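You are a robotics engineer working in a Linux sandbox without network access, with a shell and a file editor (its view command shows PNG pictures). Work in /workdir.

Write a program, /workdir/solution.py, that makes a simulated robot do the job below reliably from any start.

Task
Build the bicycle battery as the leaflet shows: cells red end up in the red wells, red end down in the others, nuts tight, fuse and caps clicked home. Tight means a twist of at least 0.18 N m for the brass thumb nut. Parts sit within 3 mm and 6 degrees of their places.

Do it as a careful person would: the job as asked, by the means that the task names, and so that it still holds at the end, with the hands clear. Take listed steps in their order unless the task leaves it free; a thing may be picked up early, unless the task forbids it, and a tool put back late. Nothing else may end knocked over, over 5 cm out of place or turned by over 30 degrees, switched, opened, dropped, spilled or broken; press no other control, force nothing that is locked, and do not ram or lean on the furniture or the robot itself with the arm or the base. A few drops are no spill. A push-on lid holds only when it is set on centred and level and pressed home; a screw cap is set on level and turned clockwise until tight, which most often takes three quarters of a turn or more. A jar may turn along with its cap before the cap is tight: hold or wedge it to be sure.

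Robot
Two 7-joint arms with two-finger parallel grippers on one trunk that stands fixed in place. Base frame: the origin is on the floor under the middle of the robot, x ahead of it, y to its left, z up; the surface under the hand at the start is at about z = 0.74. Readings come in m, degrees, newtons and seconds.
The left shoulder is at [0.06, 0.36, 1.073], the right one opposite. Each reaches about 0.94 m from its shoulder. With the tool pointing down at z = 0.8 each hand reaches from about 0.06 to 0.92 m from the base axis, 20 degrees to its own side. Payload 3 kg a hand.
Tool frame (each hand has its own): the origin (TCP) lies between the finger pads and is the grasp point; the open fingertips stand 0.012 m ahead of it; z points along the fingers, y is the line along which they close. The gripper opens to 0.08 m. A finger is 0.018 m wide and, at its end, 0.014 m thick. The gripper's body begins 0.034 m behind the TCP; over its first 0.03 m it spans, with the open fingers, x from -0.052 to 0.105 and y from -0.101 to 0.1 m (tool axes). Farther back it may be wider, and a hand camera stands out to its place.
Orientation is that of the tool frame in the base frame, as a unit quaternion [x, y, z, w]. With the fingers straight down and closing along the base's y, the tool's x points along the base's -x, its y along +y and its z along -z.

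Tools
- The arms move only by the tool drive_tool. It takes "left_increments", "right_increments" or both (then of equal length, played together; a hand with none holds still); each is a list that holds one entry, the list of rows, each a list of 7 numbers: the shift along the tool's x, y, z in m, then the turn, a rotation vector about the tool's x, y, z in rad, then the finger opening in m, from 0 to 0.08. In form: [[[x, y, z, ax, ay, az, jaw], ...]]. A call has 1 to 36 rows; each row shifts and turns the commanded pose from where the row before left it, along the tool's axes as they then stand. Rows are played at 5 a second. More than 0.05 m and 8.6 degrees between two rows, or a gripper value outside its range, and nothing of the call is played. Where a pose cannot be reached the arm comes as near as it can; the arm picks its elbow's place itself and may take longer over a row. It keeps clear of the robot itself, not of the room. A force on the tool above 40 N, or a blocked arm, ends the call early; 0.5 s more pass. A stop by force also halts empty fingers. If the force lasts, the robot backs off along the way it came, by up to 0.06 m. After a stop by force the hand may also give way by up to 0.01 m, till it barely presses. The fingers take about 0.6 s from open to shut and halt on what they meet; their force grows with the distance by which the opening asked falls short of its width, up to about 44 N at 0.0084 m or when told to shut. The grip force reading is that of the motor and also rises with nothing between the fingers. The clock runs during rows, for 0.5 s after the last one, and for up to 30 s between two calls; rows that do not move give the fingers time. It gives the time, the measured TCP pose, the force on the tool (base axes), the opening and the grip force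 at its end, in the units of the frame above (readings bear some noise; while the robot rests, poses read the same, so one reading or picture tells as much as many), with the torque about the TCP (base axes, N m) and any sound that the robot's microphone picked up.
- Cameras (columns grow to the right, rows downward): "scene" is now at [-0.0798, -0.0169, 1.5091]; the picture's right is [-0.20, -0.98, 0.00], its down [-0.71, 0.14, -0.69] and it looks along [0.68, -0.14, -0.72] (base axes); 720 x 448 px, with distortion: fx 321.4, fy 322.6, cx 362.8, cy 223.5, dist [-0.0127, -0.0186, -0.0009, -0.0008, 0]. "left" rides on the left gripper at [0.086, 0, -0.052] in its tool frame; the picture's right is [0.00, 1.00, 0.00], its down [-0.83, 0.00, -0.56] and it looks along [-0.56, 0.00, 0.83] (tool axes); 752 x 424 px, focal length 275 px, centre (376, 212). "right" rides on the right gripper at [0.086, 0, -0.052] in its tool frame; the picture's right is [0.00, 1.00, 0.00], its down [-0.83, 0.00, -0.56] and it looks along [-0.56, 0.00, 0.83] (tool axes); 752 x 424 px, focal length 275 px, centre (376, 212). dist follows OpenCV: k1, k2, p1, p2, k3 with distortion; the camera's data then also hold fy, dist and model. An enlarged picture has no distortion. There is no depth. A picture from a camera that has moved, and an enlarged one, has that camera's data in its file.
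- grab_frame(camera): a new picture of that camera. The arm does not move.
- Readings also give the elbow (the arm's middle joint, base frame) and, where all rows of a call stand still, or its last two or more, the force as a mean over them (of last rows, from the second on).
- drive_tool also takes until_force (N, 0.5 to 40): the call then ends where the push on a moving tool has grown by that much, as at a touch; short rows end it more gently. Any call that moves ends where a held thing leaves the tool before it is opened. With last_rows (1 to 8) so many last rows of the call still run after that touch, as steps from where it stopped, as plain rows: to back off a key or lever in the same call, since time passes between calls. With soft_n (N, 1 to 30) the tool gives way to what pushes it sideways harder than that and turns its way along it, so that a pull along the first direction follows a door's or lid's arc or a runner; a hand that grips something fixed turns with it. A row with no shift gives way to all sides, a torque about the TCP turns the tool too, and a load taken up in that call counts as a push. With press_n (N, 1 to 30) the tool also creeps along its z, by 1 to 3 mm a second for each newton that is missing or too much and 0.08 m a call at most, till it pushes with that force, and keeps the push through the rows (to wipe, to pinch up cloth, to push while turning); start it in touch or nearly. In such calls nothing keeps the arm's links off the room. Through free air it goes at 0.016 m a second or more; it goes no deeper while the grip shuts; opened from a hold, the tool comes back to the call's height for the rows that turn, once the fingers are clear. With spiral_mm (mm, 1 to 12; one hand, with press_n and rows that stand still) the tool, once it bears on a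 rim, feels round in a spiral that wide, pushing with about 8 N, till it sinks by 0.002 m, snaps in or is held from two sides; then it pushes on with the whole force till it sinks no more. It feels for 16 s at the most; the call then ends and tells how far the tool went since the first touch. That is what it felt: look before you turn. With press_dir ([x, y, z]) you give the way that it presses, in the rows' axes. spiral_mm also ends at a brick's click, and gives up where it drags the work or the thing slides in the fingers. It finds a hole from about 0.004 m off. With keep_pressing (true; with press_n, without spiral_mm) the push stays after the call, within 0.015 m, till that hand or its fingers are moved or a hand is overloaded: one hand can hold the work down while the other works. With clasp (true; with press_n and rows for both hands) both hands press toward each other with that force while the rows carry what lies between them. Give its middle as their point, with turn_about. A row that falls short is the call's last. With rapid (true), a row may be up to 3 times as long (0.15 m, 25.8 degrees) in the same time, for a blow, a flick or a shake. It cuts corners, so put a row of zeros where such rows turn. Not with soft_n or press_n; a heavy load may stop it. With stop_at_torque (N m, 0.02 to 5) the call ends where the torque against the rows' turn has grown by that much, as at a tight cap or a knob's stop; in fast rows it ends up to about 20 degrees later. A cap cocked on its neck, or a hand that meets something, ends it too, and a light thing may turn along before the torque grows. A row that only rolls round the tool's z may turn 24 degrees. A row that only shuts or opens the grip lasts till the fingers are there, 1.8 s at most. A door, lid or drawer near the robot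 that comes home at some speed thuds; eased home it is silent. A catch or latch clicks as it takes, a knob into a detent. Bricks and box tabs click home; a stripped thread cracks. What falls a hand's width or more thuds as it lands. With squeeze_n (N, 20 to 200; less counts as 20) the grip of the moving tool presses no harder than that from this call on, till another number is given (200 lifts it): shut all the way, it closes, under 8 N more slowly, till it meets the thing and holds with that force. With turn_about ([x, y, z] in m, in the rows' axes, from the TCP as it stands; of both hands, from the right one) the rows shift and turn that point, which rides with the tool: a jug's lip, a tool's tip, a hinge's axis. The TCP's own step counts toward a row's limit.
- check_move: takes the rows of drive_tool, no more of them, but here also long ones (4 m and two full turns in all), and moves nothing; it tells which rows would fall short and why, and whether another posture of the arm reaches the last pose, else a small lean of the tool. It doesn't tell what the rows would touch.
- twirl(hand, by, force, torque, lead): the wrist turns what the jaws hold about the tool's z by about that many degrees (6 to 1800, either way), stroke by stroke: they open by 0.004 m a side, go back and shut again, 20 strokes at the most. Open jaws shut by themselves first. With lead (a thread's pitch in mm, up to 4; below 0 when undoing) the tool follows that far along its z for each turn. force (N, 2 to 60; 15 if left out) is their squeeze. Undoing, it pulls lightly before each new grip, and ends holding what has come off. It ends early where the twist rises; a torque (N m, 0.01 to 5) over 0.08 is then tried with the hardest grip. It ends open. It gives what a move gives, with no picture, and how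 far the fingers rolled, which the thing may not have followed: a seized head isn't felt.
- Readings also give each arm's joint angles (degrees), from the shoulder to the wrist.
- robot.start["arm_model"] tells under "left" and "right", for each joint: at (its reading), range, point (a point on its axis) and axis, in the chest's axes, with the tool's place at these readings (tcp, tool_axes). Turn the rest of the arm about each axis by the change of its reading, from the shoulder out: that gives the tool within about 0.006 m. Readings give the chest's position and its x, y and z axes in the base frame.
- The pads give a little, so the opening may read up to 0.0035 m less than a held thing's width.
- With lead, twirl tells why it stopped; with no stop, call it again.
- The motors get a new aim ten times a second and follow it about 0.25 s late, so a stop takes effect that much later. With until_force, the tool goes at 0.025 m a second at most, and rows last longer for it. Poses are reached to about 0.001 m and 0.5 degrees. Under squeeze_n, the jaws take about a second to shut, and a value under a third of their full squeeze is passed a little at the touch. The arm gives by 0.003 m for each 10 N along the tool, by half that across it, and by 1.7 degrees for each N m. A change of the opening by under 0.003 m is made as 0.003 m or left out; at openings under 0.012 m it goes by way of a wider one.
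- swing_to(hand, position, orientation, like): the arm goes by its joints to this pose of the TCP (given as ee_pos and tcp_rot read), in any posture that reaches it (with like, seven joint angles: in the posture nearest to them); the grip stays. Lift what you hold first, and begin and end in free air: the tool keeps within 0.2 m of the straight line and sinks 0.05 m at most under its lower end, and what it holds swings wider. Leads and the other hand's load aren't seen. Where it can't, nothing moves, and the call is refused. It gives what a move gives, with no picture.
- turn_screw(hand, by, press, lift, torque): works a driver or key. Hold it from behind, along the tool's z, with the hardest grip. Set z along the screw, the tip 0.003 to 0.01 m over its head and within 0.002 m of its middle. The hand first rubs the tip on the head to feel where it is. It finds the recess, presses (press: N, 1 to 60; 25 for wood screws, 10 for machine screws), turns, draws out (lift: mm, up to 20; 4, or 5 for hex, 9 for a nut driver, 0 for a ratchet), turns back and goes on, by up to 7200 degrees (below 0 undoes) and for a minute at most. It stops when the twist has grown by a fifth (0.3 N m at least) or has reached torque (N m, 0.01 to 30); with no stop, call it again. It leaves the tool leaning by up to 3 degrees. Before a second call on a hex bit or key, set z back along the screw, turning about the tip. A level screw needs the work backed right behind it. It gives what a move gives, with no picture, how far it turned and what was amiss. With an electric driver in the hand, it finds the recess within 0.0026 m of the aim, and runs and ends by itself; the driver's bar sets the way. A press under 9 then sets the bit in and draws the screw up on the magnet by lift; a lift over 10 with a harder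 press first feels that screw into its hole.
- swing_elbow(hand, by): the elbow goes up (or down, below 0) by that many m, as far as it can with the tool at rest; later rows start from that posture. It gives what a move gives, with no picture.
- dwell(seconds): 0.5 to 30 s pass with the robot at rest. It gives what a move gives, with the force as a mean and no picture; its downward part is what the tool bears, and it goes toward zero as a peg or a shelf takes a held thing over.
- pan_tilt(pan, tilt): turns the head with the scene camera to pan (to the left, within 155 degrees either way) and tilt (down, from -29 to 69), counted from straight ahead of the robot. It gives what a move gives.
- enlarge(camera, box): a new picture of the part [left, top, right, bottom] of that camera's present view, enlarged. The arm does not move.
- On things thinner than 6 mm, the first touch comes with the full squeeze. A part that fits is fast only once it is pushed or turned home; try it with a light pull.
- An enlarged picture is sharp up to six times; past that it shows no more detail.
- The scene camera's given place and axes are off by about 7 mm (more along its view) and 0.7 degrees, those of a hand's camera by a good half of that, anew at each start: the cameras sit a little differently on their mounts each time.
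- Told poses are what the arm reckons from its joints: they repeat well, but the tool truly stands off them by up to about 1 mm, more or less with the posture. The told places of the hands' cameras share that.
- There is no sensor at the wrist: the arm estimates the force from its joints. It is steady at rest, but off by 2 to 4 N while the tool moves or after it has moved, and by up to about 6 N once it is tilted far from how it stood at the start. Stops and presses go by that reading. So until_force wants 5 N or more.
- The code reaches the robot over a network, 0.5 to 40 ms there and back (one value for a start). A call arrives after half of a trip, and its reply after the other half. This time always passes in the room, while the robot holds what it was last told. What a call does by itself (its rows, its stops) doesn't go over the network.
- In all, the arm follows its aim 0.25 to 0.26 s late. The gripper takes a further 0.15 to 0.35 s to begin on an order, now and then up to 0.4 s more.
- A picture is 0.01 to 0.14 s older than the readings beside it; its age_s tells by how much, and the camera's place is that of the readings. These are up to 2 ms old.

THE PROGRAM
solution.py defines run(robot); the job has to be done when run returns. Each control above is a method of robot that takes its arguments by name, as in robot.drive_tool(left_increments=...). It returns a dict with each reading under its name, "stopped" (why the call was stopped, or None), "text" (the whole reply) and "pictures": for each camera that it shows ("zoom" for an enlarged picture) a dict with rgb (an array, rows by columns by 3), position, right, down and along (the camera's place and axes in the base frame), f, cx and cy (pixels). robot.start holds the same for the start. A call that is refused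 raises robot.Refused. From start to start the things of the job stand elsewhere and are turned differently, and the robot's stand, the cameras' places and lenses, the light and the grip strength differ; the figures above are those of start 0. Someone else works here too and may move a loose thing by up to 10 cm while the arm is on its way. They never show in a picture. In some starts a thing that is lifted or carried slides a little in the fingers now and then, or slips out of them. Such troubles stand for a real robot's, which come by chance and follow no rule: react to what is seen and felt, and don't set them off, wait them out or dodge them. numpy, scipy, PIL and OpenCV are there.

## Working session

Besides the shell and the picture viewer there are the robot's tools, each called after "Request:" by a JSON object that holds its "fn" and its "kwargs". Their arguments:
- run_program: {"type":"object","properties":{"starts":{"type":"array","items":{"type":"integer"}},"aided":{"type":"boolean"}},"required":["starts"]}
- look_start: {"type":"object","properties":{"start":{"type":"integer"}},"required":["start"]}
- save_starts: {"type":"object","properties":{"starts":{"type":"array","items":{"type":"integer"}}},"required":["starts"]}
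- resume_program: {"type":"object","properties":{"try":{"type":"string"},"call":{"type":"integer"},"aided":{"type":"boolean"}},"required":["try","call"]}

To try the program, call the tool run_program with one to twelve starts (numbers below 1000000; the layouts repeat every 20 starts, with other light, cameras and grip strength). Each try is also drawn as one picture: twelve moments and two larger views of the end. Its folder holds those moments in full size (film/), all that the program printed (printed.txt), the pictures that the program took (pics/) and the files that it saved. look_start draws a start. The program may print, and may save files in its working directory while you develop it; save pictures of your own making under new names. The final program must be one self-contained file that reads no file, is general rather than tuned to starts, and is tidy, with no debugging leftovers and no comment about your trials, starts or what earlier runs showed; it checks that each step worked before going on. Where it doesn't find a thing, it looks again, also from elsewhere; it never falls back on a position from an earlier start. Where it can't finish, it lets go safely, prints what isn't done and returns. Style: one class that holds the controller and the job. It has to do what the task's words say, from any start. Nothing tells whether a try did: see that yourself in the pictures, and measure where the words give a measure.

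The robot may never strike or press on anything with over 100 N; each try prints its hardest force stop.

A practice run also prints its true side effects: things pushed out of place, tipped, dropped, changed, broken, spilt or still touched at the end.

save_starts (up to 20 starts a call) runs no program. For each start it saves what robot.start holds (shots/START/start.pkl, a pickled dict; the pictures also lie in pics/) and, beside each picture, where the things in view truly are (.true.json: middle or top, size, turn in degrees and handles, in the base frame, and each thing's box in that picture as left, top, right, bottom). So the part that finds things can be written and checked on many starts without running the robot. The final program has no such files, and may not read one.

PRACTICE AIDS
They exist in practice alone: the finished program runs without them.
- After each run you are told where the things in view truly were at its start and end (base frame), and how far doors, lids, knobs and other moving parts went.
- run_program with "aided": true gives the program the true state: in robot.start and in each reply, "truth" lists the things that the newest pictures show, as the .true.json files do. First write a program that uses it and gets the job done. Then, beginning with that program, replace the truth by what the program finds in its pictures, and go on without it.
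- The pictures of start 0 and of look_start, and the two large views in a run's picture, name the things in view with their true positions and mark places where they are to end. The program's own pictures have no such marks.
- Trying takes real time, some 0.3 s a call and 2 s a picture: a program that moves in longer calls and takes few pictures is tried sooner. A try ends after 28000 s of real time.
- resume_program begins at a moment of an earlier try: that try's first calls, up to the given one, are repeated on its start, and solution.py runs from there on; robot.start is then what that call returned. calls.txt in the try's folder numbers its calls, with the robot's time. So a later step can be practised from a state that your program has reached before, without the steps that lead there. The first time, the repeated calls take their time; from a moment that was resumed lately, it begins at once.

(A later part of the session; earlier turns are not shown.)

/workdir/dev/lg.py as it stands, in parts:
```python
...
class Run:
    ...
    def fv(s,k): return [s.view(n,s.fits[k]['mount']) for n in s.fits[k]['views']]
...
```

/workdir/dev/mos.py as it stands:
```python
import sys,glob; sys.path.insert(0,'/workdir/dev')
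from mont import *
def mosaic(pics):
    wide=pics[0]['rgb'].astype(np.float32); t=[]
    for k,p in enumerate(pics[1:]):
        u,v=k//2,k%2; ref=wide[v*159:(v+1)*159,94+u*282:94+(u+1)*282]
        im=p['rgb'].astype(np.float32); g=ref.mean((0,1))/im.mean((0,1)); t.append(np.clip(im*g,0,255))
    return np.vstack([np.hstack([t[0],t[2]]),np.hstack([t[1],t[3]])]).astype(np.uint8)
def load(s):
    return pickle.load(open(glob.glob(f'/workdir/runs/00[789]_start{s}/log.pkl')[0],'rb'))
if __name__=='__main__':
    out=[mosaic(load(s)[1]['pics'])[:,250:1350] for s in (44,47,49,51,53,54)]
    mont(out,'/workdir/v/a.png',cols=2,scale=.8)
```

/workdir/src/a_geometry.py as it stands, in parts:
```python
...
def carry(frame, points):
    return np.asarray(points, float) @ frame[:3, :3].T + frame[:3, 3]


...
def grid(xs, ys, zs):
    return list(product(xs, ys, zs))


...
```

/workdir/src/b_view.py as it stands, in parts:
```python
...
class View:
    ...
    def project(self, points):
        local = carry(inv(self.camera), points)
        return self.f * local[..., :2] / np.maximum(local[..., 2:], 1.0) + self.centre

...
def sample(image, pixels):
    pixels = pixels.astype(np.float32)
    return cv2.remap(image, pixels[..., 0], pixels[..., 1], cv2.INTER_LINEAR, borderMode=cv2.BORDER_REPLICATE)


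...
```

View /workdir/v/a.png

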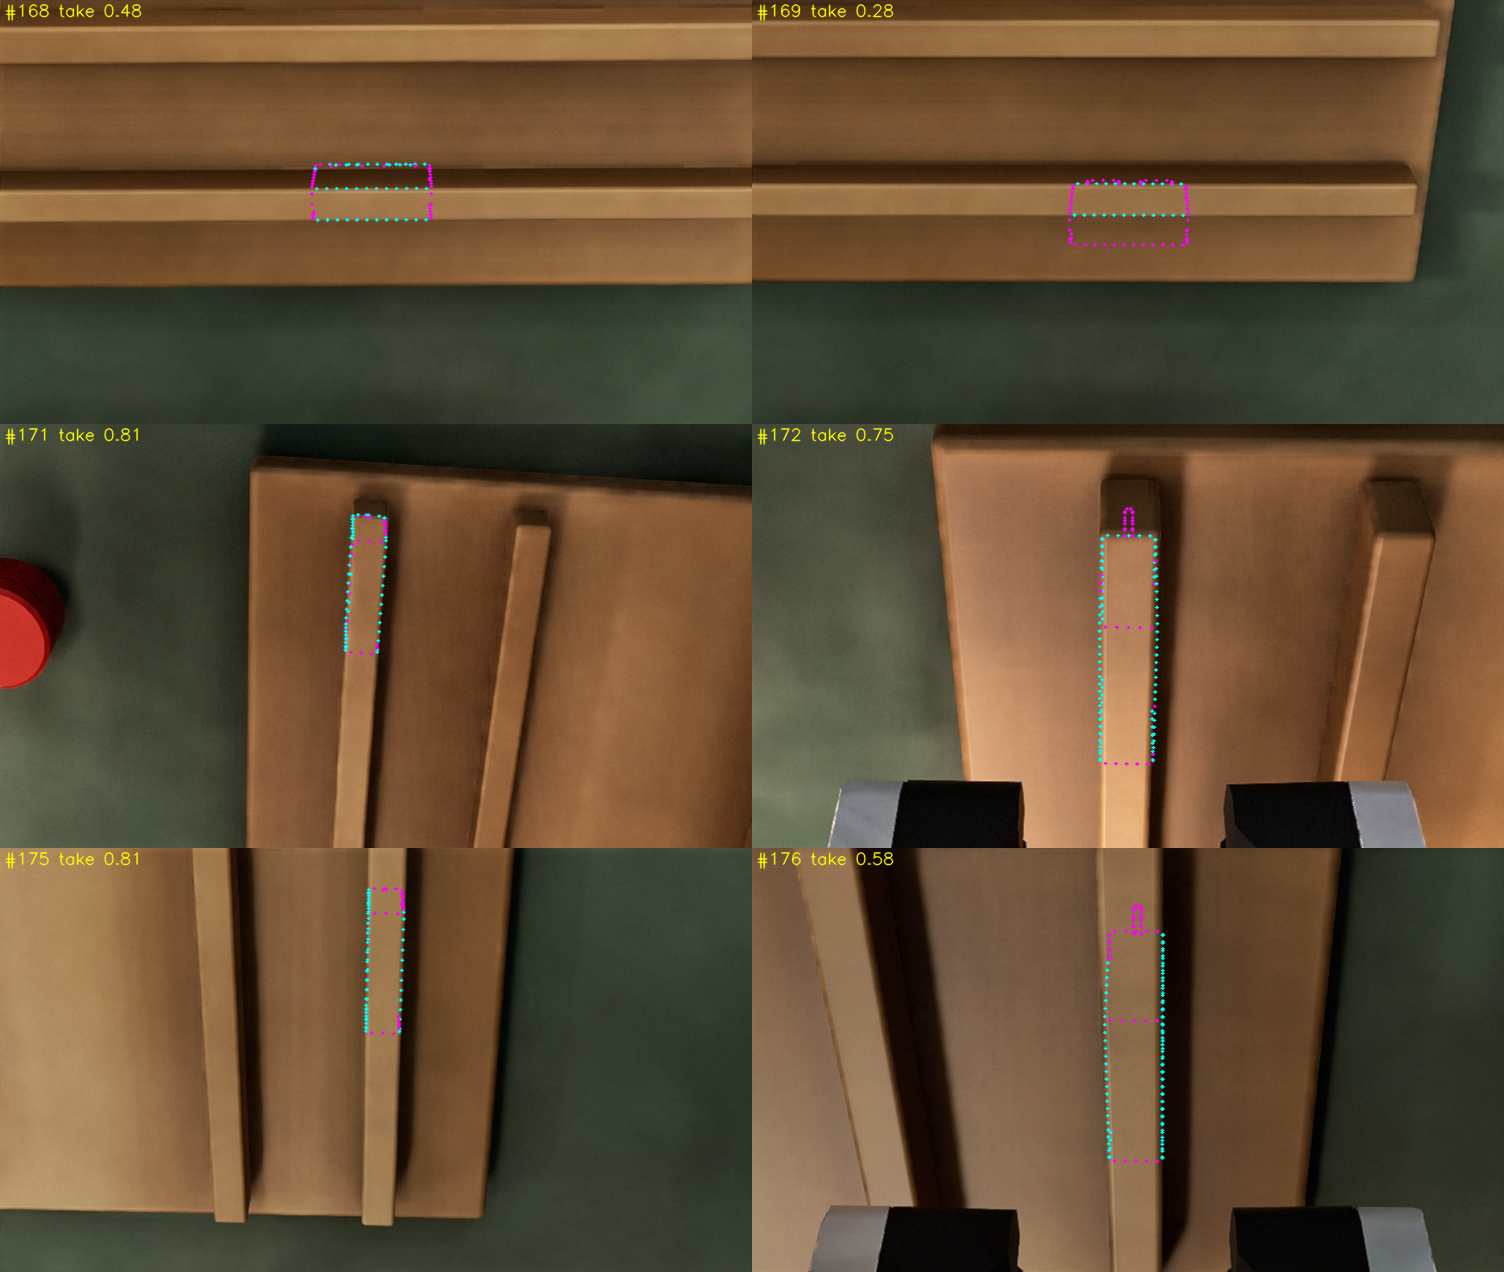

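```bash
cd /workdir; sed -n '/c336. identify/,/DONE fuse/p' runs/021_start62/printed.txt | cut -c1-230; grep "twist\|screw_down" runs/021_start62/printed.txt | cut -c1-200; cat dev/sv.py; ls dev shots | head -80
```

```text
[507s c336] identify 5s missing {} base (array([ 550.2 , -149.36]), -72.1)
      lea70(845,-192) cov70(646,-389) cap97(339,-235) fus97(462,-165) cap95(426,-120) nut95(417,15) nut94(366,-142)
      fit#158 take v126 s=0.96 n=149 d=[ 1.51 -1.76  0.03] r=[-0.   -0.31 -0.  ]
      play c341 lower left ok=True {'until_force': 10} z=780.8 err=[-0.07 -0.21 -1.26] rot=[-0.37  0.08 -0.09] F=[-1.4, 1.5, 2.3] T=[0.09, -0.13, 0.05] jaw=31.3/0N None
      fit#159 take v127 s=0.95 n=361 d=[0.02 0.08 0.21] r=[-0.01  0.11 -0.  ]
      play c343 lower left ok=True {'until_force': 7} z=756.8 err=[ 0.13  0.33 -0.27] rot=[ 0.27  0.07 -0.1 ] F=[-0.9, -0.4, 2.5] T=[0.21, -0.03, 0.08] jaw=31.3/0N None
[531s c343] GRASP fuse left at [ 463.23 -167.02  742.86] tilt 90 slant 20 grip [ 0.  0. 10.] q [ 52.  48.   4.  94. -33.  46. -58.]
      play c344 grasp left ok=True {'squeeze_n': 40} z=756.9 err=[0.  0.  0.1] rot=[ 0. -0.  0.] F=[-0.8, -0.5, 2.7] T=[0.2, -0.04, 0.07] jaw=17.7/38N None
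      fit#160 grasp v128 s=0.77 n=120 d=[-0.72 -0.82 -0.12] r=[-0.09 -1.79  0.03]
[534s c346] SET DOWN fuse
      play c348 lower left ok=True {'until_force': 10} z=768.4 err=[ 0.16 -0.4  -0.38] rot=[ 0.01 -0.17  0.15] F=[-0.4, 1.1, 2.4] T=[-0.23, 0.03, 0.08] jaw=17.7/38N None
      play c349 set_down left ok=False {'until_force': 6} z=756.6 err=[ 0.66 -0.9   0.82] rot=[ 0.01 -0.17  0.15] F=[-1.8, 1.8, 2.0] T=[-0.29, -0.12, 0.05] jaw=17.7/39N stopped in row 6 (left hand): the force on the tool changed b
      fit#161 take v129 s=0.94 n=142 d=[ 0.34 -0.67  0.79] r=[ 0.01  0.28 -0.  ]
      play c354 lower left ok=True {'until_force': 10} z=779.4 err=[-0.6  -0.66 -0.45] rot=[-0.22  0.45 -0.11] F=[-0.9, 0.7, 1.9] T=[0.01, -0.08, 0.19] jaw=29.6/0N None
      fit#162 take v130 s=0.95 n=344 d=[ 0.06 -0.02 -0.67] r=[ 0.01  0.01 -0.  ]
      play c356 lower left ok=True {'until_force': 7} z=755.2 err=[0.23 0.36 0.35] rot=[0.07 0.08 0.21] F=[-0.3, 0.7, 1.1] T=[0.01, 0.06, 0.2] jaw=29.6/0N None
[564s c356] GRASP fuse left at [406.45 111.26 742.72] tilt 90 slant 45 grip [ 0.    0.   17.89] q [ 31.  31.  -8. 132.  58.  57.  17.]
      play c357 grasp left ok=True {'squeeze_n': 40} z=755.2 err=[ 0.4 -0.2  0. ] rot=[-0.09 -0.33 -0.11] F=[-0.5, 0.0, 3.1] T=[0.04, 0.05, 0.16] jaw=17.7/39N None
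      fit#163 grasp v131 s=0.99 n=149 d=[ 0.27 -0.19 -0.15] r=[ 0.03  0.25 -0.  ]
[568s c359] INSERT fuse [0. 0.] cost 4.3 lift 3.1 slant 45 held [-10.02  -0.07   7.83]
      fit#164 measure_load v132 s=0.95 n=149 d=[0.05 0.02 0.02] r=[ 0.01 -0.06 -0.02]
      fit#165 locate_battery v133 s=0.93 n=397 d=[ 1.49 -1.97  0.14] r=[-0.01 -0.   -0.06]
      fit#166 locate_battery v133 s=0.99 n=263 d=[-0.05 -0.14  0.02] r=[-0.01 -0.01 -0.07]
      play c363 lower left ok=True {'until_force': 10} z=856.2 err=[ 0.34  0.48 -0.19] rot=[-0.06  0.1  -0.18] F=[-2.1, 1.1, 3.1] T=[0.11, -0.11, -0.27] jaw=17.7/39N None
      fit#167 locate_battery v134 s=0.81 n=811 d=[0.41 0.64 0.24] r=[ 0.03 -0.02  0.2 ]
      fit#168 locate_battery v134 s=0.76 n=259 d=[-0.33 -0.39  0.05] r=[ 0.02 -0.01 -0.14]
      play c365 insert left ok=False {'until_force': 18} z=850.8 err=[ 0.6  -0.88 14.01] rot=[ 0.01 -0.14 -0.23] F=[-2.9, 1.6, 3.0] T=[0.17, -0.11, -0.27] jaw=17.7/38N stopped in row 9 (left hand): the force on the tool changed by
      fit#169 measure_load v135 s=0.92 n=105 d=[ 0.03  0.02 -0.02] r=[-0.    0.07  0.03]
      play c367 has_entered left ok=True {'until_force': 7} z=857.2 err=[ 0.   0.9 -0.6] rot=[-0.  0. -0.] F=[-1.0, -0.4, -0.1] T=[0.34, -0.19, -0.13] jaw=17.7/39N None
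      fit#170 height_over_seat v136 s=0.35 n=278 d=[ 0.12  0.18 -1.18] r=[ 0.13 -0.31  0.12]
      fit#171 height_over_seat v136 s=0.94 n=343 d=[0.31 0.3  0.7 ] r=[-0.04 -0.34 -0.12]
      play c369 has_entered left ok=True {'until_force': 12} z=850.9 err=[0.1 0.2 0.1] rot=[-0.  0.  0.] F=[-2.2, 1.3, 2.8] T=[0.11, 0.04, -0.26] jaw=17.7/39N None
      fit#172 height_over_seat v137 s=0.39 n=75 d=[-0.31  0.98  1.07] r=[ 0.05 -0.06 -0.08]
      fit#173 height_over_seat v137 s=0.25 n=91 d=[-0.05 -0.16  0.4 ] r=[-0.02  0.18 -0.03]
      fit#174 locate_battery v138 s=0.86 n=784 d=[-0.34  0.06  0.22] r=[-0.05  0.05 -0.06]
      fit#175 locate_battery v138 s=0.91 n=311 d=[ 0.2  -0.1  -0.04] r=[ 0.    0.02 -0.06]
      >> ['heard: snap']
      play c375 press left ok=False {'until_force': 18} z=859.7 err=[ 1.4 -5.  15.3] rot=[ 1.14 -0.63  0.44] F=[-0.9, -0.1, 1.6] T=[0.09, -0.06, 0.0] jaw=0.0/30N stopped in row 28 (left hand): the force on the tool changed by as m
      fit#176 height_over_seat v139 s=0.78 n=86 d=[-0.05  1.01  0.62] r=[ 0.26 -0.23 -0.01]
      fit#177 height_over_seat v139 s=0.78 n=86 d=[-0.11  0.99 -2.58] r=[ 0.28 -0.25 -0.01]
[596s c377] DONE fuse 15 base [ 551.76 -150.64] -72.1
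      play c418 screw_down right ok=True {'stop_at_torque': 0.3} z=875.3 err=[-0.72  0.41  0.41] rot=[ 0.03  0.01 -0.07] F=[-0.3, -0.3, -0.6] T=[0.15, -0.02, -0.08] jaw=22.6/38N None
      >> twist 0.01 [0.06 0.03 0.01] yaw -72.1
      play c428 screw_down right ok=True {'stop_at_torque': 0.3} z=873.8 err=[ 0.05 -0.5   0.43] rot=[-0.08  0.11  0.01] F=[-0.9, -4.5, -0.6] T=[0.06, -0.02, 0.03] jaw=22.6/39N None
      >> twist 0.01 [0.02 0.09 0.01] yaw -72.3
      play c438 screw_down right ok=True {'stop_at_torque': 0.3} z=872.3 err=[-0.78 -1.08  0.53] rot=[ 0.12 -0.04  0.31] F=[0.6, -3.6, -0.8] T=[0.18, 0.16, 0.1] jaw=22.6/39N None
      >> twist 0.05 [0.03 0.04 0.05] yaw -72.4
      play c445 screw_down right ok=True {'stop_at_torque': 0.3} z=872.4 err=[ 0.52 -1.28  0.63] rot=[-0.21  0.18  0.26] F=[4.1, -3.3, 0.2] T=[0.06, 0.13, 0.04] jaw=22.6/39N None
      >> twist -0.02 [ 0.06  0.01 -0.02] yaw -72.7
      play c455 screw_down right ok=True {'stop_at_torque': 0.3} z=871.1 err=[-0.19 -0.45  0.83] rot=[-0.04 -0.12  0.09] F=[-1.1, -4.2, -0.5] T=[0.15, -0.03, -0.01] jaw=22.6/40N None
      >> twist 0.01 [ 0.01 -0.04  0.01] yaw -72.8
      play c463 screw_down right ok=True {'stop_at_torque': 0.3} z=870.3 err=[-0.04 -0.18  0.43] rot=[-0.   -0.29  0.49] F=[-1.6, -2.2, 1.4] T=[-0.05, 0.21, 0.04] jaw=22.6/39N None
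      >> twist 0.07 [0.   0.03 0.07] yaw -72.9
      play c473 screw_down right ok=False {'stop_at_torque': 0.3} z=868.8 err=[-1.34 -0.94  0.63] rot=[ 0.02 -0.01 -0.23] F=[-1.3, -2.5, 0.3] T=[0.19, -0.15, 0.06] jaw=22.6/39N stopped in row 25 (righ
      >> twist 0.47 [ 0.01 -0.04  0.47] yaw -72.7
      play c498 screw_down right ok=True {'stop_at_torque': 0.3} z=875.5 err=[-0.46 -1.15  0.5 ] rot=[-0.07  0.06  0.04] F=[0.0, -4.0, -3.6] T=[0.27, 0.04, 0.01] jaw=23.5/39N None
      >> twist -0.03 [ 0.09 -0.02 -0.03] yaw -73.6
      play c508 screw_down right ok=True {'stop_at_torque': 0.3} z=873.6 err=[0.11 0.04 0.32] rot=[ 0.08 -0.44  0.53] F=[-0.8, -2.9, -1.3] T=[0.06, -0.01, 0.1] jaw=23.8/40N None
      >> twist 0.02 [ 0.11 -0.01  0.02] yaw -73.0
      play c515 screw_down right ok=True {'stop_at_torque': 0.3} z=872.2 err=[-0.03 -0.86  0.42] rot=[ 0.06 -0.03 -0.06] F=[3.0, -4.3, -0.4] T=[0.23, 0.02, 0.06] jaw=23.8/40N None
      >> twist 0.03 [0.12 0.03 0.03] yaw -73.0
      play c521 screw_down right ok=True {'stop_at_torque': 0.3} z=871.7 err=[ 0.09 -0.43  0.62] rot=[-0.05 -0.05  0.02] F=[0.2, -4.5, 0.0] T=[0.1, 0.06, 0.05] jaw=24.1/39N None
      >> twist 0.02 [0.01 0.07 0.02] yaw -72.9
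      play c531 screw_down right ok=True {'stop_at_torque': 0.3} z=871.5 err=[-0.8   3.43  0.52] rot=[0.09 0.16 0.05] F=[-0.9, 4.4, -1.0] T=[-0.08, -0.05, 0.08] jaw=24.1/39N None
      >> twist 0.02 [-0.05  0.    0.02] yaw -73.6
      play c541 screw_down right ok=True {'stop_at_torque': 0.3} z=870.1 err=[-0.22 -0.28  0.22] rot=[-0.04 -0.17  0.24] F=[-0.3, -4.9, 0.2] T=[0.2, 0.12, -0.01] jaw=22.6/39N None
      >> twist -0.10 [ 0.04  0.02 -0.1 ] yaw -77.2
      play c551 screw_down right ok=True {'stop_at_torque': 0.3} z=869.3 err=[-0.51 -0.68  0.42] rot=[ 0.09  0.26 -0.17] F=[0.5, -2.8, -0.4] T=[0.03, -0.08, -0.05] jaw=22.6/39N None
      >> twist 0.02 [ 0.08 -0.02  0.02] yaw -77.2
      play c558 screw_down right ok=False {'stop_at_torque': 0.3} z=869.2 err=[-0.81 -1.3   1.51] rot=[ -0.28  -0.3  133.58] F=[0.2, 0.1, 0.4] T=[-0.03, 0.14, -0.13] jaw=22.6/38N stopped in row 6 (rig
      >> twist 0.36 [0.1  0.01 0.36] yaw -77.0
exec(open('/workdir/dev/rd.py').read())
from mos import load, mosaic
import json,os
def sweeps(s):
    out=[]
    for l in load(s)[:2]:
        T=np.eye(4); T[:3,3]=1000*l['pose'][0]; T[:3,:3]=l['pose'][1]
        out.append([View(p,l['hand'],T,80,inv(T)@camera_pose(p)) for p in l['pics']])
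    return out
def mosview(s,k):
    l=load(s)[k]; T=np.eye(4); T[:3,3]=1000*l['pose'][0]; T[:3,:3]=l['pose'][1]
    p=dict(l['pics'][1]); p['rgb']=mosaic(l['pics']); return View(p,l['hand'],T,80,inv(T)@camera_pose(p))
def ray(v,u):
    d=v.camera[:3,:3]@np.r_[(np.array(u,float)-v.centre)/v.f,1]; return v.camera[:3,3],d
def onz(v,u,z):
    c,d=ray(v,u); return c+d*(z-c[2])/d[2]
def truth(s):
    T={}
    for p in glob.glob(f'/workdir/shots/{s%20}/pics/*.true.json'):
        for t in json.load(open(p))['things']: T[(t['name'],tuple(t['centre']))]=t
    return list(T.values())
dev:
ann.py
br
col.py
crops.py
dry.py
e1.py
e2.py
e3.py
e4.py
e5.py
ed.py
fa.py
fd.py
geo.py
lg.py
lib0.py
log.py
m_base.py
m_parts.py
mont.py
mos.py
paint.py
rd.py
shapefit.py
show.py
src_old
stats.py
sv.py
why.py
x0.py
x1.py
x2.py
x3.py
x4.py
x5.py
x6.py

shots:
0
1
10
11
12
13
14
15
16
17
18
19
2
3
4
5
6
7
8
9
```

```bash
cd /workdir; python3 dev/lg.py 021_start62 169 171 172 v138 176 v134; sed -n '/INSERT fuse/,/DONE fuse/p' runs/017_start0/printed.txt | cut -c1-220
```

```text
[587s c39] INSERT fuse [0. 0.] cost 1.5 lift 4.0 slant 45 held [-10.66  -0.32   7.11]
      fit#6 measure_load v16 s=0.59 n=150 d=[ 0.15  0.4  -0.09] r=[-0.01 -0.16 -0.07]
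      fit#7 measure_load v16 s=0.81 n=160 d=[ 0.93  0.2  -0.95] r=[3.28 0.07 0.01]
      fit#8 locate_battery v17 s=0.90 n=385 d=[-0.45  1.15 -0.47] r=[-0.02  0.01  0.03]
      fit#9 locate_battery v17 s=0.98 n=256 d=[-0.1  -0.03 -0.01] r=[-0.02  0.    0.  ]
      play c44 lower left ok=True {'until_force': 10} z=856.2 err=[-0.7   0.37 -0.91] rot=[0.03 0.2  0.25] F=[-1.3, -2.3, 0.3] T=[0.3, -0.17, 0.31] jaw=17.8 None
      fit#10 locate_battery v18 s=0.82 n=799 d=[-0.18 -0.03 -0.13] r=[-0.01  0.02  0.2 ]
      fit#11 locate_battery v18 s=0.88 n=259 d=[-0.12 -0.07  0.05] r=[-0.    0.   -0.09]
      play c50 insert left ok=False {'until_force': 18} z=848.6 err=[ 0.5  -0.95 11.09] rot=[ 0.25 -0.44  0.29] F=[-0.1, -1.2, -1.3] T=[0.14, 0.04, 0.26] jaw=17.8 stopped in row 11 (left hand): the force on the tool chan
      fit#12 measure_load v19 s=0.82 n=92 d=[0.08 0.15 0.09] r=[0.04 0.01 0.  ]
      fit#13 height_over_seat v20 s=0.76 n=83 d=[ 0.26 -0.87  2.25] r=[-0.14 -0.16 -0.08]
      fit#14 height_over_seat v20 s=0.75 n=83 d=[ 0.22 -0.87 -1.05] r=[-0.13 -0.2  -0.04]
[610s c56]    swing left [36.8, 37.9, 10.0, 88.7, -61.9, 27.5, 77.4] -> [62.5, 38.9, -21.9, 92.0, -31.8, 17.1, 62.1]
[618s c59]    swing right [14.3, -52.3, -33.3, 135.1, -25.7, 92.0, 21.9] -> [-36.8, -40.8, 0.2, 136.9, 0.1, 84.0, -6.4]
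      fit#15 locate_battery v21 s=0.81 n=789 d=[ 0.52 -1.93  0.18] r=[0.   0.01 0.07]
      fit#16 locate_battery v21 s=0.82 n=310 d=[ 0.34 -0.16 -0.05] r=[ 0.01  0.01 -0.1 ]
      play c62 press right ok=False {'until_force': 18} z=861.5 err=[ 1.01 -0.05 17.1 ] rot=[ 0.21 -0.14 -0.16] F=[-1.5, -1.1, 1.3] T=[0.18, 0.1, 0.04] jaw=0.0 stopped in row 26 (right hand): the force on the tool change
      fit#17 height_over_seat v22 s=0.73 n=90 d=[ 0.11 -0.23  2.81] r=[ 0.68 -0.18  0.07]
      fit#18 height_over_seat v22 s=0.72 n=90 d=[ 0.08 -0.24 -0.44] r=[ 0.69 -0.23  0.04]
      fit#19 locate_battery v23 s=0.85 n=792 d=[-0.06  0.03  0.16] r=[ 0.    0.01 -0.05]
      fit#20 locate_battery v23 s=0.82 n=312 d=[ 0.1  -0.07 -0.02] r=[ 0.    0.01 -0.06]
      >> ['heard: snap']
      play c67 press right ok=False {'until_force': 28} z=859.3 err=[ 3.24 -0.01 14.9 ] rot=[ 0.02 -0.7  -0.16] F=[-1.9, -0.8, 5.3] T=[0.04, 0.06, -0.04] jaw=0.0 stopped in row 29 (right hand): the force on the tool chan
      fit#21 height_over_seat v24 s=0.93 n=86 d=[ 0.73 -0.22  0.89] r=[ 0.15  0.07 -0.13]
      fit#22 height_over_seat v24 s=0.93 n=86 d=[ 0.69 -0.21 -2.35] r=[ 0.17  0.07 -0.13]
[639s c69] DONE fuse 15 base [ 638.3  -198.39] -104.9
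```

View /workdir/v/a.png

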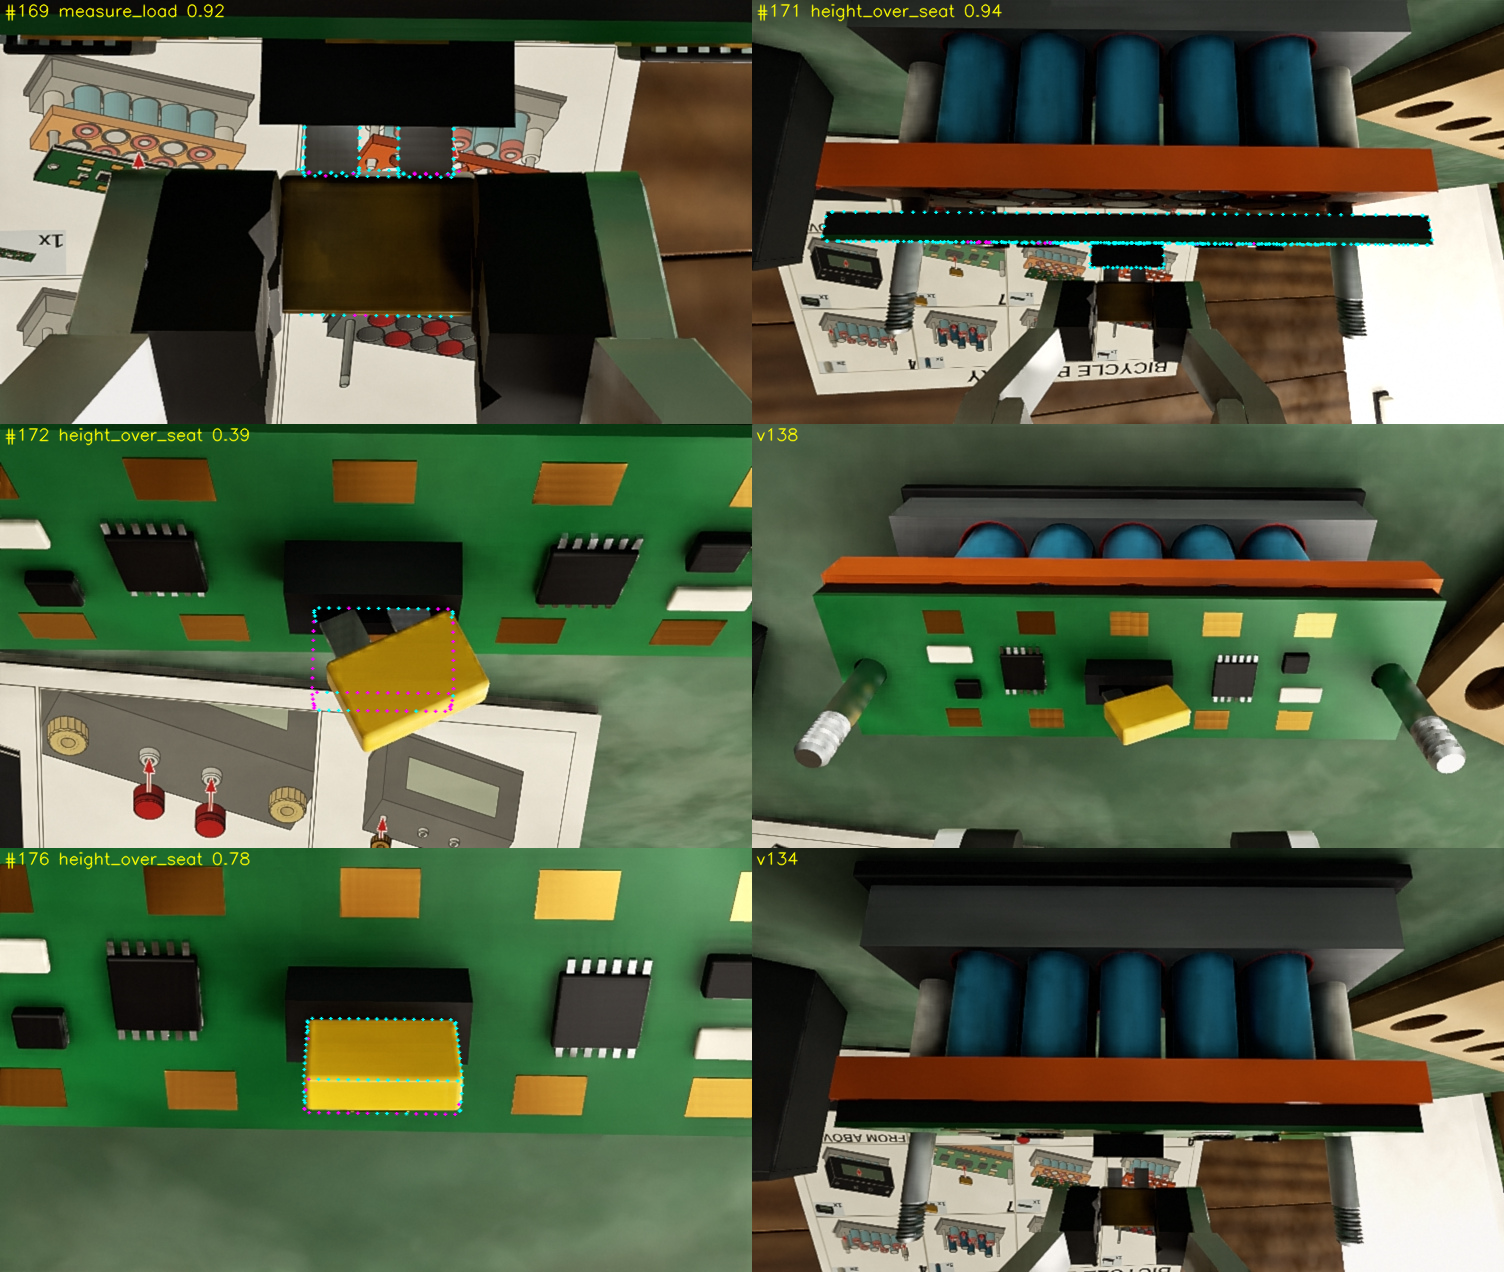

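```bash
cd /workdir; cat > /tmp/c.py <<'EOF'
import sys; sys.argv=['x']
exec(open('/workdir/dev/lg.py').read())
import colorsys
for run in ('016','017','021_start61','021_start62'):
    R=Run(run)
    for k,f in enumerate(R.fits):
        if f['tag']=='take' and abs(f['shape'][0].half_x-9.45)<.01:
            v=R.fv(k)[-1]
            pts=carry(f['pose'],grid((-6,-3,0,3,6),[0],(12,15,17)))
            c=np.median(sample(v.rgb,v.project(pts)[None])[0],0); h,s,val=colorsys.rgb_to_hsv(*(c/255))
            print(run,k,'%.2f'%f['support'],c.round(),'h %.0f s %.2f v %.2f'%(360*h,s,val))
EOF
python3 /tmp/c.py; cat dev/rd.py; sed -n 1,40p dev/fd.py; sed -n 1,200p dev/dry.py
```

```text
016 143 0.82 [254. 230.  45.] h 53 s 0.82 v 1.00
016 144 0.72 [248. 211.  42.] h 49 s 0.83 v 0.97
016 145 0.84 [235. 205.  30.] h 51 s 0.87 v 0.92
016 146 0.77 [219. 188.  45.] h 49 s 0.80 v 0.86
016 148 0.95 [243. 216.  43.] h 52 s 0.82 v 0.95
016 149 0.68 [201. 164.  20.] h 48 s 0.90 v 0.79
017 0 0.86 [249. 218.  34.] h 51 s 0.86 v 0.98
017 1 0.74 [216. 182.  42.] h 48 s 0.81 v 0.85
017 3 0.94 [254. 232.  45.] h 54 s 0.82 v 1.00
017 4 0.65 [209. 169.  21.] h 47 s 0.90 v 0.82
021_start61 152 0.83 [227. 167.  19.] h 43 s 0.91 v 0.89
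021_start61 153 0.83 [198. 136.   9.] h 40 s 0.95 v 0.77
021_start61 155 0.94 [243. 197.  43.] h 46 s 0.82 v 0.95
021_start61 156 0.85 [203. 148.  22.] h 42 s 0.89 v 0.79
021_start61 168 0.48 [162. 121.  76.] h 31 s 0.53 v 0.64
021_start61 169 0.28 [105.  71.  41.] h 28 s 0.61 v 0.41
021_start61 170 0.29 [106.  72.  42.] h 29 s 0.61 v 0.41
021_start61 171 0.81 [150. 103.  64.] h 27 s 0.57 v 0.59
021_start61 172 0.75 [188. 137.  95.] h 27 s 0.49 v 0.74
021_start61 173 0.28 [114.  78.  45.] h 29 s 0.60 v 0.45
021_start61 174 0.28 [95. 65. 38.] h 29 s 0.60 v 0.37
021_start61 175 0.81 [158. 120.  77.] h 32 s 0.51 v 0.62
021_start61 176 0.58 [143. 110.  77.] h 30 s 0.46 v 0.56
021_start61 177 0.29 [104.  71.  40.] h 28 s 0.61 v 0.41
021_start62 158 0.96 [232. 210. 105.] h 50 s 0.55 v 0.91
021_start62 159 0.95 [202. 166.  19.] h 48 s 0.90 v 0.79
021_start62 161 0.94 [255. 237.  52.] h 55 s 0.80 v 1.00
021_start62 162 0.95 [215. 182.  27.] h 49 s 0.87 v 0.84
import sys,pickle,glob; sys.path.insert(0,'/workdir/dev'); sys.path.insert(0,'/workdir')
from mont import mont
open('/tmp/all.py','w').write(''.join(open(f).read() for f in sorted(glob.glob('/workdir/src/*.py')))) if 0 else None
for _f in sorted(glob.glob('/workdir/src/*.py')): exec(compile(open(_f).read(),_f,'exec'))
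np.set_printoptions(precision=2, suppress=True, linewidth=200)
def mkview(d):
    v=View.__new__(View); v.__dict__.update(d); v.rgb=v.rgb.astype(np.float32); return v
def rd(run):
    L=pickle.load(open(glob.glob(f'/workdir/runs/{run}*/log.pkl')[0],'rb'))
    for l in L: l['v']=mkview(l['view'])
    return L
def u8(v): return np.clip(v.rgb,0,255).astype(np.uint8)
def over(v,items,bodies=(),im=None,col=(0,255,255)):
    im=u8(v) if im is None else im
    for frame,shape in items:
        _,px,_=v.edges(frame,shape,bodies)
        for u in px: cv2.circle(im,tuple(np.round(u*16).astype(int)),14,col,-1,cv2.LINE_AA,4)
    return im
from scipy.optimize import least_squares
def pfit(views,model,x0,sc,ks=(10,7,5,3,3),bodies=()):
    """model(x)->(frame,shape); generic parameter fit through per-edge point tracking"""
    x=np.array(x0,float); sc=np.array(sc,float); x0=x.copy()
    def pts(x,v,mask=None,gap=None,counts=None):
        frame,shape=model(x); eye=carry(inv(frame),v.camera[:3,3])
        return frame,shape,eye
    for k in ks:
        obs=[]
        frame,shape=model(x)
        for v in views:
            P,px,n=v.edges(frame,shape,bodies)
            off,ok=v.step_near(px,n,k); obs.append((P[ok],px[ok],n[ok],off[ok]))
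        J=[]
        for j in range(len(x)):
            y=x.copy(); y[j]+=1e-3; f2,s2=model(y); col=[]
            for v,(P,px,n,off) in zip(views,obs):
                eye=carry(inv(f2),v.camera[:3,3]); e0=carry(inv(frame),v.camera[:3,3])
                g=max(1.0,9*norm(e0)/v.f)
                Q0,_=outline(shape,e0,g); Q1,_=outline(s2,eye,g)
                if len(Q0)!=len(Q1): col.append(np.zeros(len(P))); continue
                d=((P[:,None]-Q0[None])**2).sum(2).argmin(1)
                Q=Q1[d]; bad=np.linalg.norm(Q-P,axis=1)>.01
                if bad.any(): Q[bad]=Q1[((P[bad][:,None]-Q1[None])**2).sum(2).argmin(1)]
                col.append(((v.project(carry(f2,Q))-px)*n).sum(1)/1e-3)
            J.append(np.concatenate(col))
        J=np.array(J).T; r=np.concatenate([o[3] for o in obs]); st=np.zeros(len(x))
        for _ in range(6):
            w=1/((k/4)**2+(r-J@st)**2)
            st=np.linalg.solve(J.T@(w[:,None]*J)+np.diag(1/sc**2),J.T@(w*r)-(x-x0)/sc**2)
        x=x+st
    print('n',len(r),'med',np.median(np.abs(r-J@st)).round(2),x)
    return x
def pfit2(views,model,x,sc,ks=(10,7,5,3,3),n=3,bodies=()):
    for i in range(n):
        x=pfit(views,model,x,sc,ks if i==0 else (3,3),bodies)
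        fr,sh=model(x)
        for v in views:
            r=fit([v],sh,fr,(1,1,.3,.01,.01,.3),1.5,bodies); v.told=fr@inv(r.pose)@v.told
    return pfit(views,model,x,sc,(3,3),bodies)
exec(open('/workdir/dev/sv.py').read())
import time
MOST=dict(leaflet=1,base=1,cover=1,holder=1,board=1,cell=5,cap=2,spacer=2,nut=2,fuse=1)
SS=list(map(int,sys.argv[1:])) or list(range(40,60))
R={}
for s in SS:
    for k,vs in enumerate(sweeps(s)):
        t=time.time(); tv=TopView(vs); line=''; res=[]
        for li,look in enumerate(LOOKS):
            things=[]; txt=[]
            for sc,g in islice(tv.matches(look,.25),MOST[look.kind]+2):
                f=locate(vs[1:],look,g)
                if f.support<.5: f=max(f,locate(vs[:1],look,g),key=lambda f:f.support)
                ok=f.support>.5 and len(things)<MOST[look.kind]
                txt.append(f"{sc*100:.0f}/{f.support*100:.0f}"+('' if ok else 'x')); res.append((li,sc,g,f,ok))
                if ok: things.append(Thing(look.kind,f.pose))
            for th in things: tv.remove(th)
            line+=f" {look.kind[:3].upper()} "+' '.join(txt)
        print(s,'LR'[k],f'{time.time()-t:.1f}',line,flush=True); R[s,k]=[(a,b,c,tuple(d),e) for a,b,c,d,e in res]
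pickle.dump(R,open('/tmp/fd%d.pkl'%SS[0],'wb'))
exec(open('/workdir/dev/sv.py').read())
import time,copy
real_fit=fit
class FakeRobot:
    class Refused(Exception): pass
class Dry(Job):
    def __init__(s,seed):
        r=FakeRobot(); s.w={h:80 for h in HANDS}; r.start=load(seed)[2]; super().__init__(r); s.seed=seed; s.T={h:Job.tcp(s,h) for h in HANDS}; s.n=0; s.calls=0; s.w={h:80 for h in HANDS}; s.nxt=None; s.line=''
    def tcp(s,h): return s.T[h].copy()
    def opening(s,h): return s.w[h]
    def clicked(s): return False
    def play(s,h,poses,**k):
        s.n+=len(poses)+2.5; s.calls+=1
        q,room=s.arm[h].solve(poses)
        if room.min()<0: print('   UNREACH',s.todo[0][0],h,twist(poses[room.argmin()])[:3],room.argmin(),len(poses))
        s.T[h]=poses[-1]; s.reading[h+'_joint angles']=q[-1]; s.reading['stopped']=None
        s.w[h]=s.jaw[h] if s.jaw[h]>0 else (s.load.width if s.holds(h) else s.nxt or 0)
        return True
    def swing(s,h,g): s.reading[h+'_joint angles']=s.arm[h].solve([g])[0][0]
    def picture(s,h,window=None):
        v=View.__new__(View); v.tcp=s.tcp(h); v.hand=h; v.mount=np.eye(4); return v
    def survey(s):
        global fit
        if not s.sweeps:
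            s.sweeps=sweeps(s.seed); f=f'/tmp/dry{s.seed}.pkl'
            if os.path.exists(f) and not os.environ.get('NEW'):
                th,s.base,s.free,s.wood=pickle.load(open(f,'rb')); s.things=[Thing(k,p,ASKEW if k in('holder','board') else LEVEL,None,q) for k,p,q in th]
            else:
                fit=real_fit; t=time.time(); m=s.identify(); print(s.seed,'identify %.0fs'%(time.time()-t),'missing',dict(+m),' '.join(f'{t.kind[:3]}{t.quality*100:.0f}' for t in s.things))
                pickle.dump(([(t.kind,t.pose,t.quality) for t in s.things],s.base,s.free,s.wood),open(f,'wb'))
            fit=lambda views,shape,guess,*a,**k: Fit(guess,1.,100)
        elif not s.loose() and not s.load:
            print('   skip',s.todo[0][0]); s.built.append(s.todo.pop(0))
            if not s.todo: raise SystemError
    def identify(s):
        return Job.identify(s) if fit is real_fit else Counter()
    def grasp(s,h,thing,grip):
        s.nxt=grip.width-1; s.line+=f" {thing.kind[:2]}:{h[0]}{slant_of(s.tcp(h)):.0f}"; Job.grasp(s,h,thing,grip)
    def insert(s,way,step):
        s.line+=f">{slant_of(way.tool):.0f}+{way.lift:.0f}c{way.cost:.0f}"; Job.insert(s,way,step)
    def set_down(s,*a):
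        Job.set_down(s,*a); s.line+=f">REST{s.things[-1].pose[:2,3].round()}"
    def screw_down(s,h): pass
    def take(s):
        try: Job.take(s)
        except Trouble as e:
            print('   CANT',s.todo[0][0],e,[t.middle.round() for t in s.loose()]); s.things.remove(s.loose()[0]); s.built.append(s.todo.pop(0))
            if not s.todo: raise SystemError
if __name__=='__main__':
  for seed in map(int,sys.argv[1:]):
    t=time.time(); j=Dry(seed)
    try: j.run()
    except SystemError: pass
    print(seed,f'{time.time()-t:.0f}s sim {j.n/5:.0f}s calls {j.calls}',j.line,flush=True)
```

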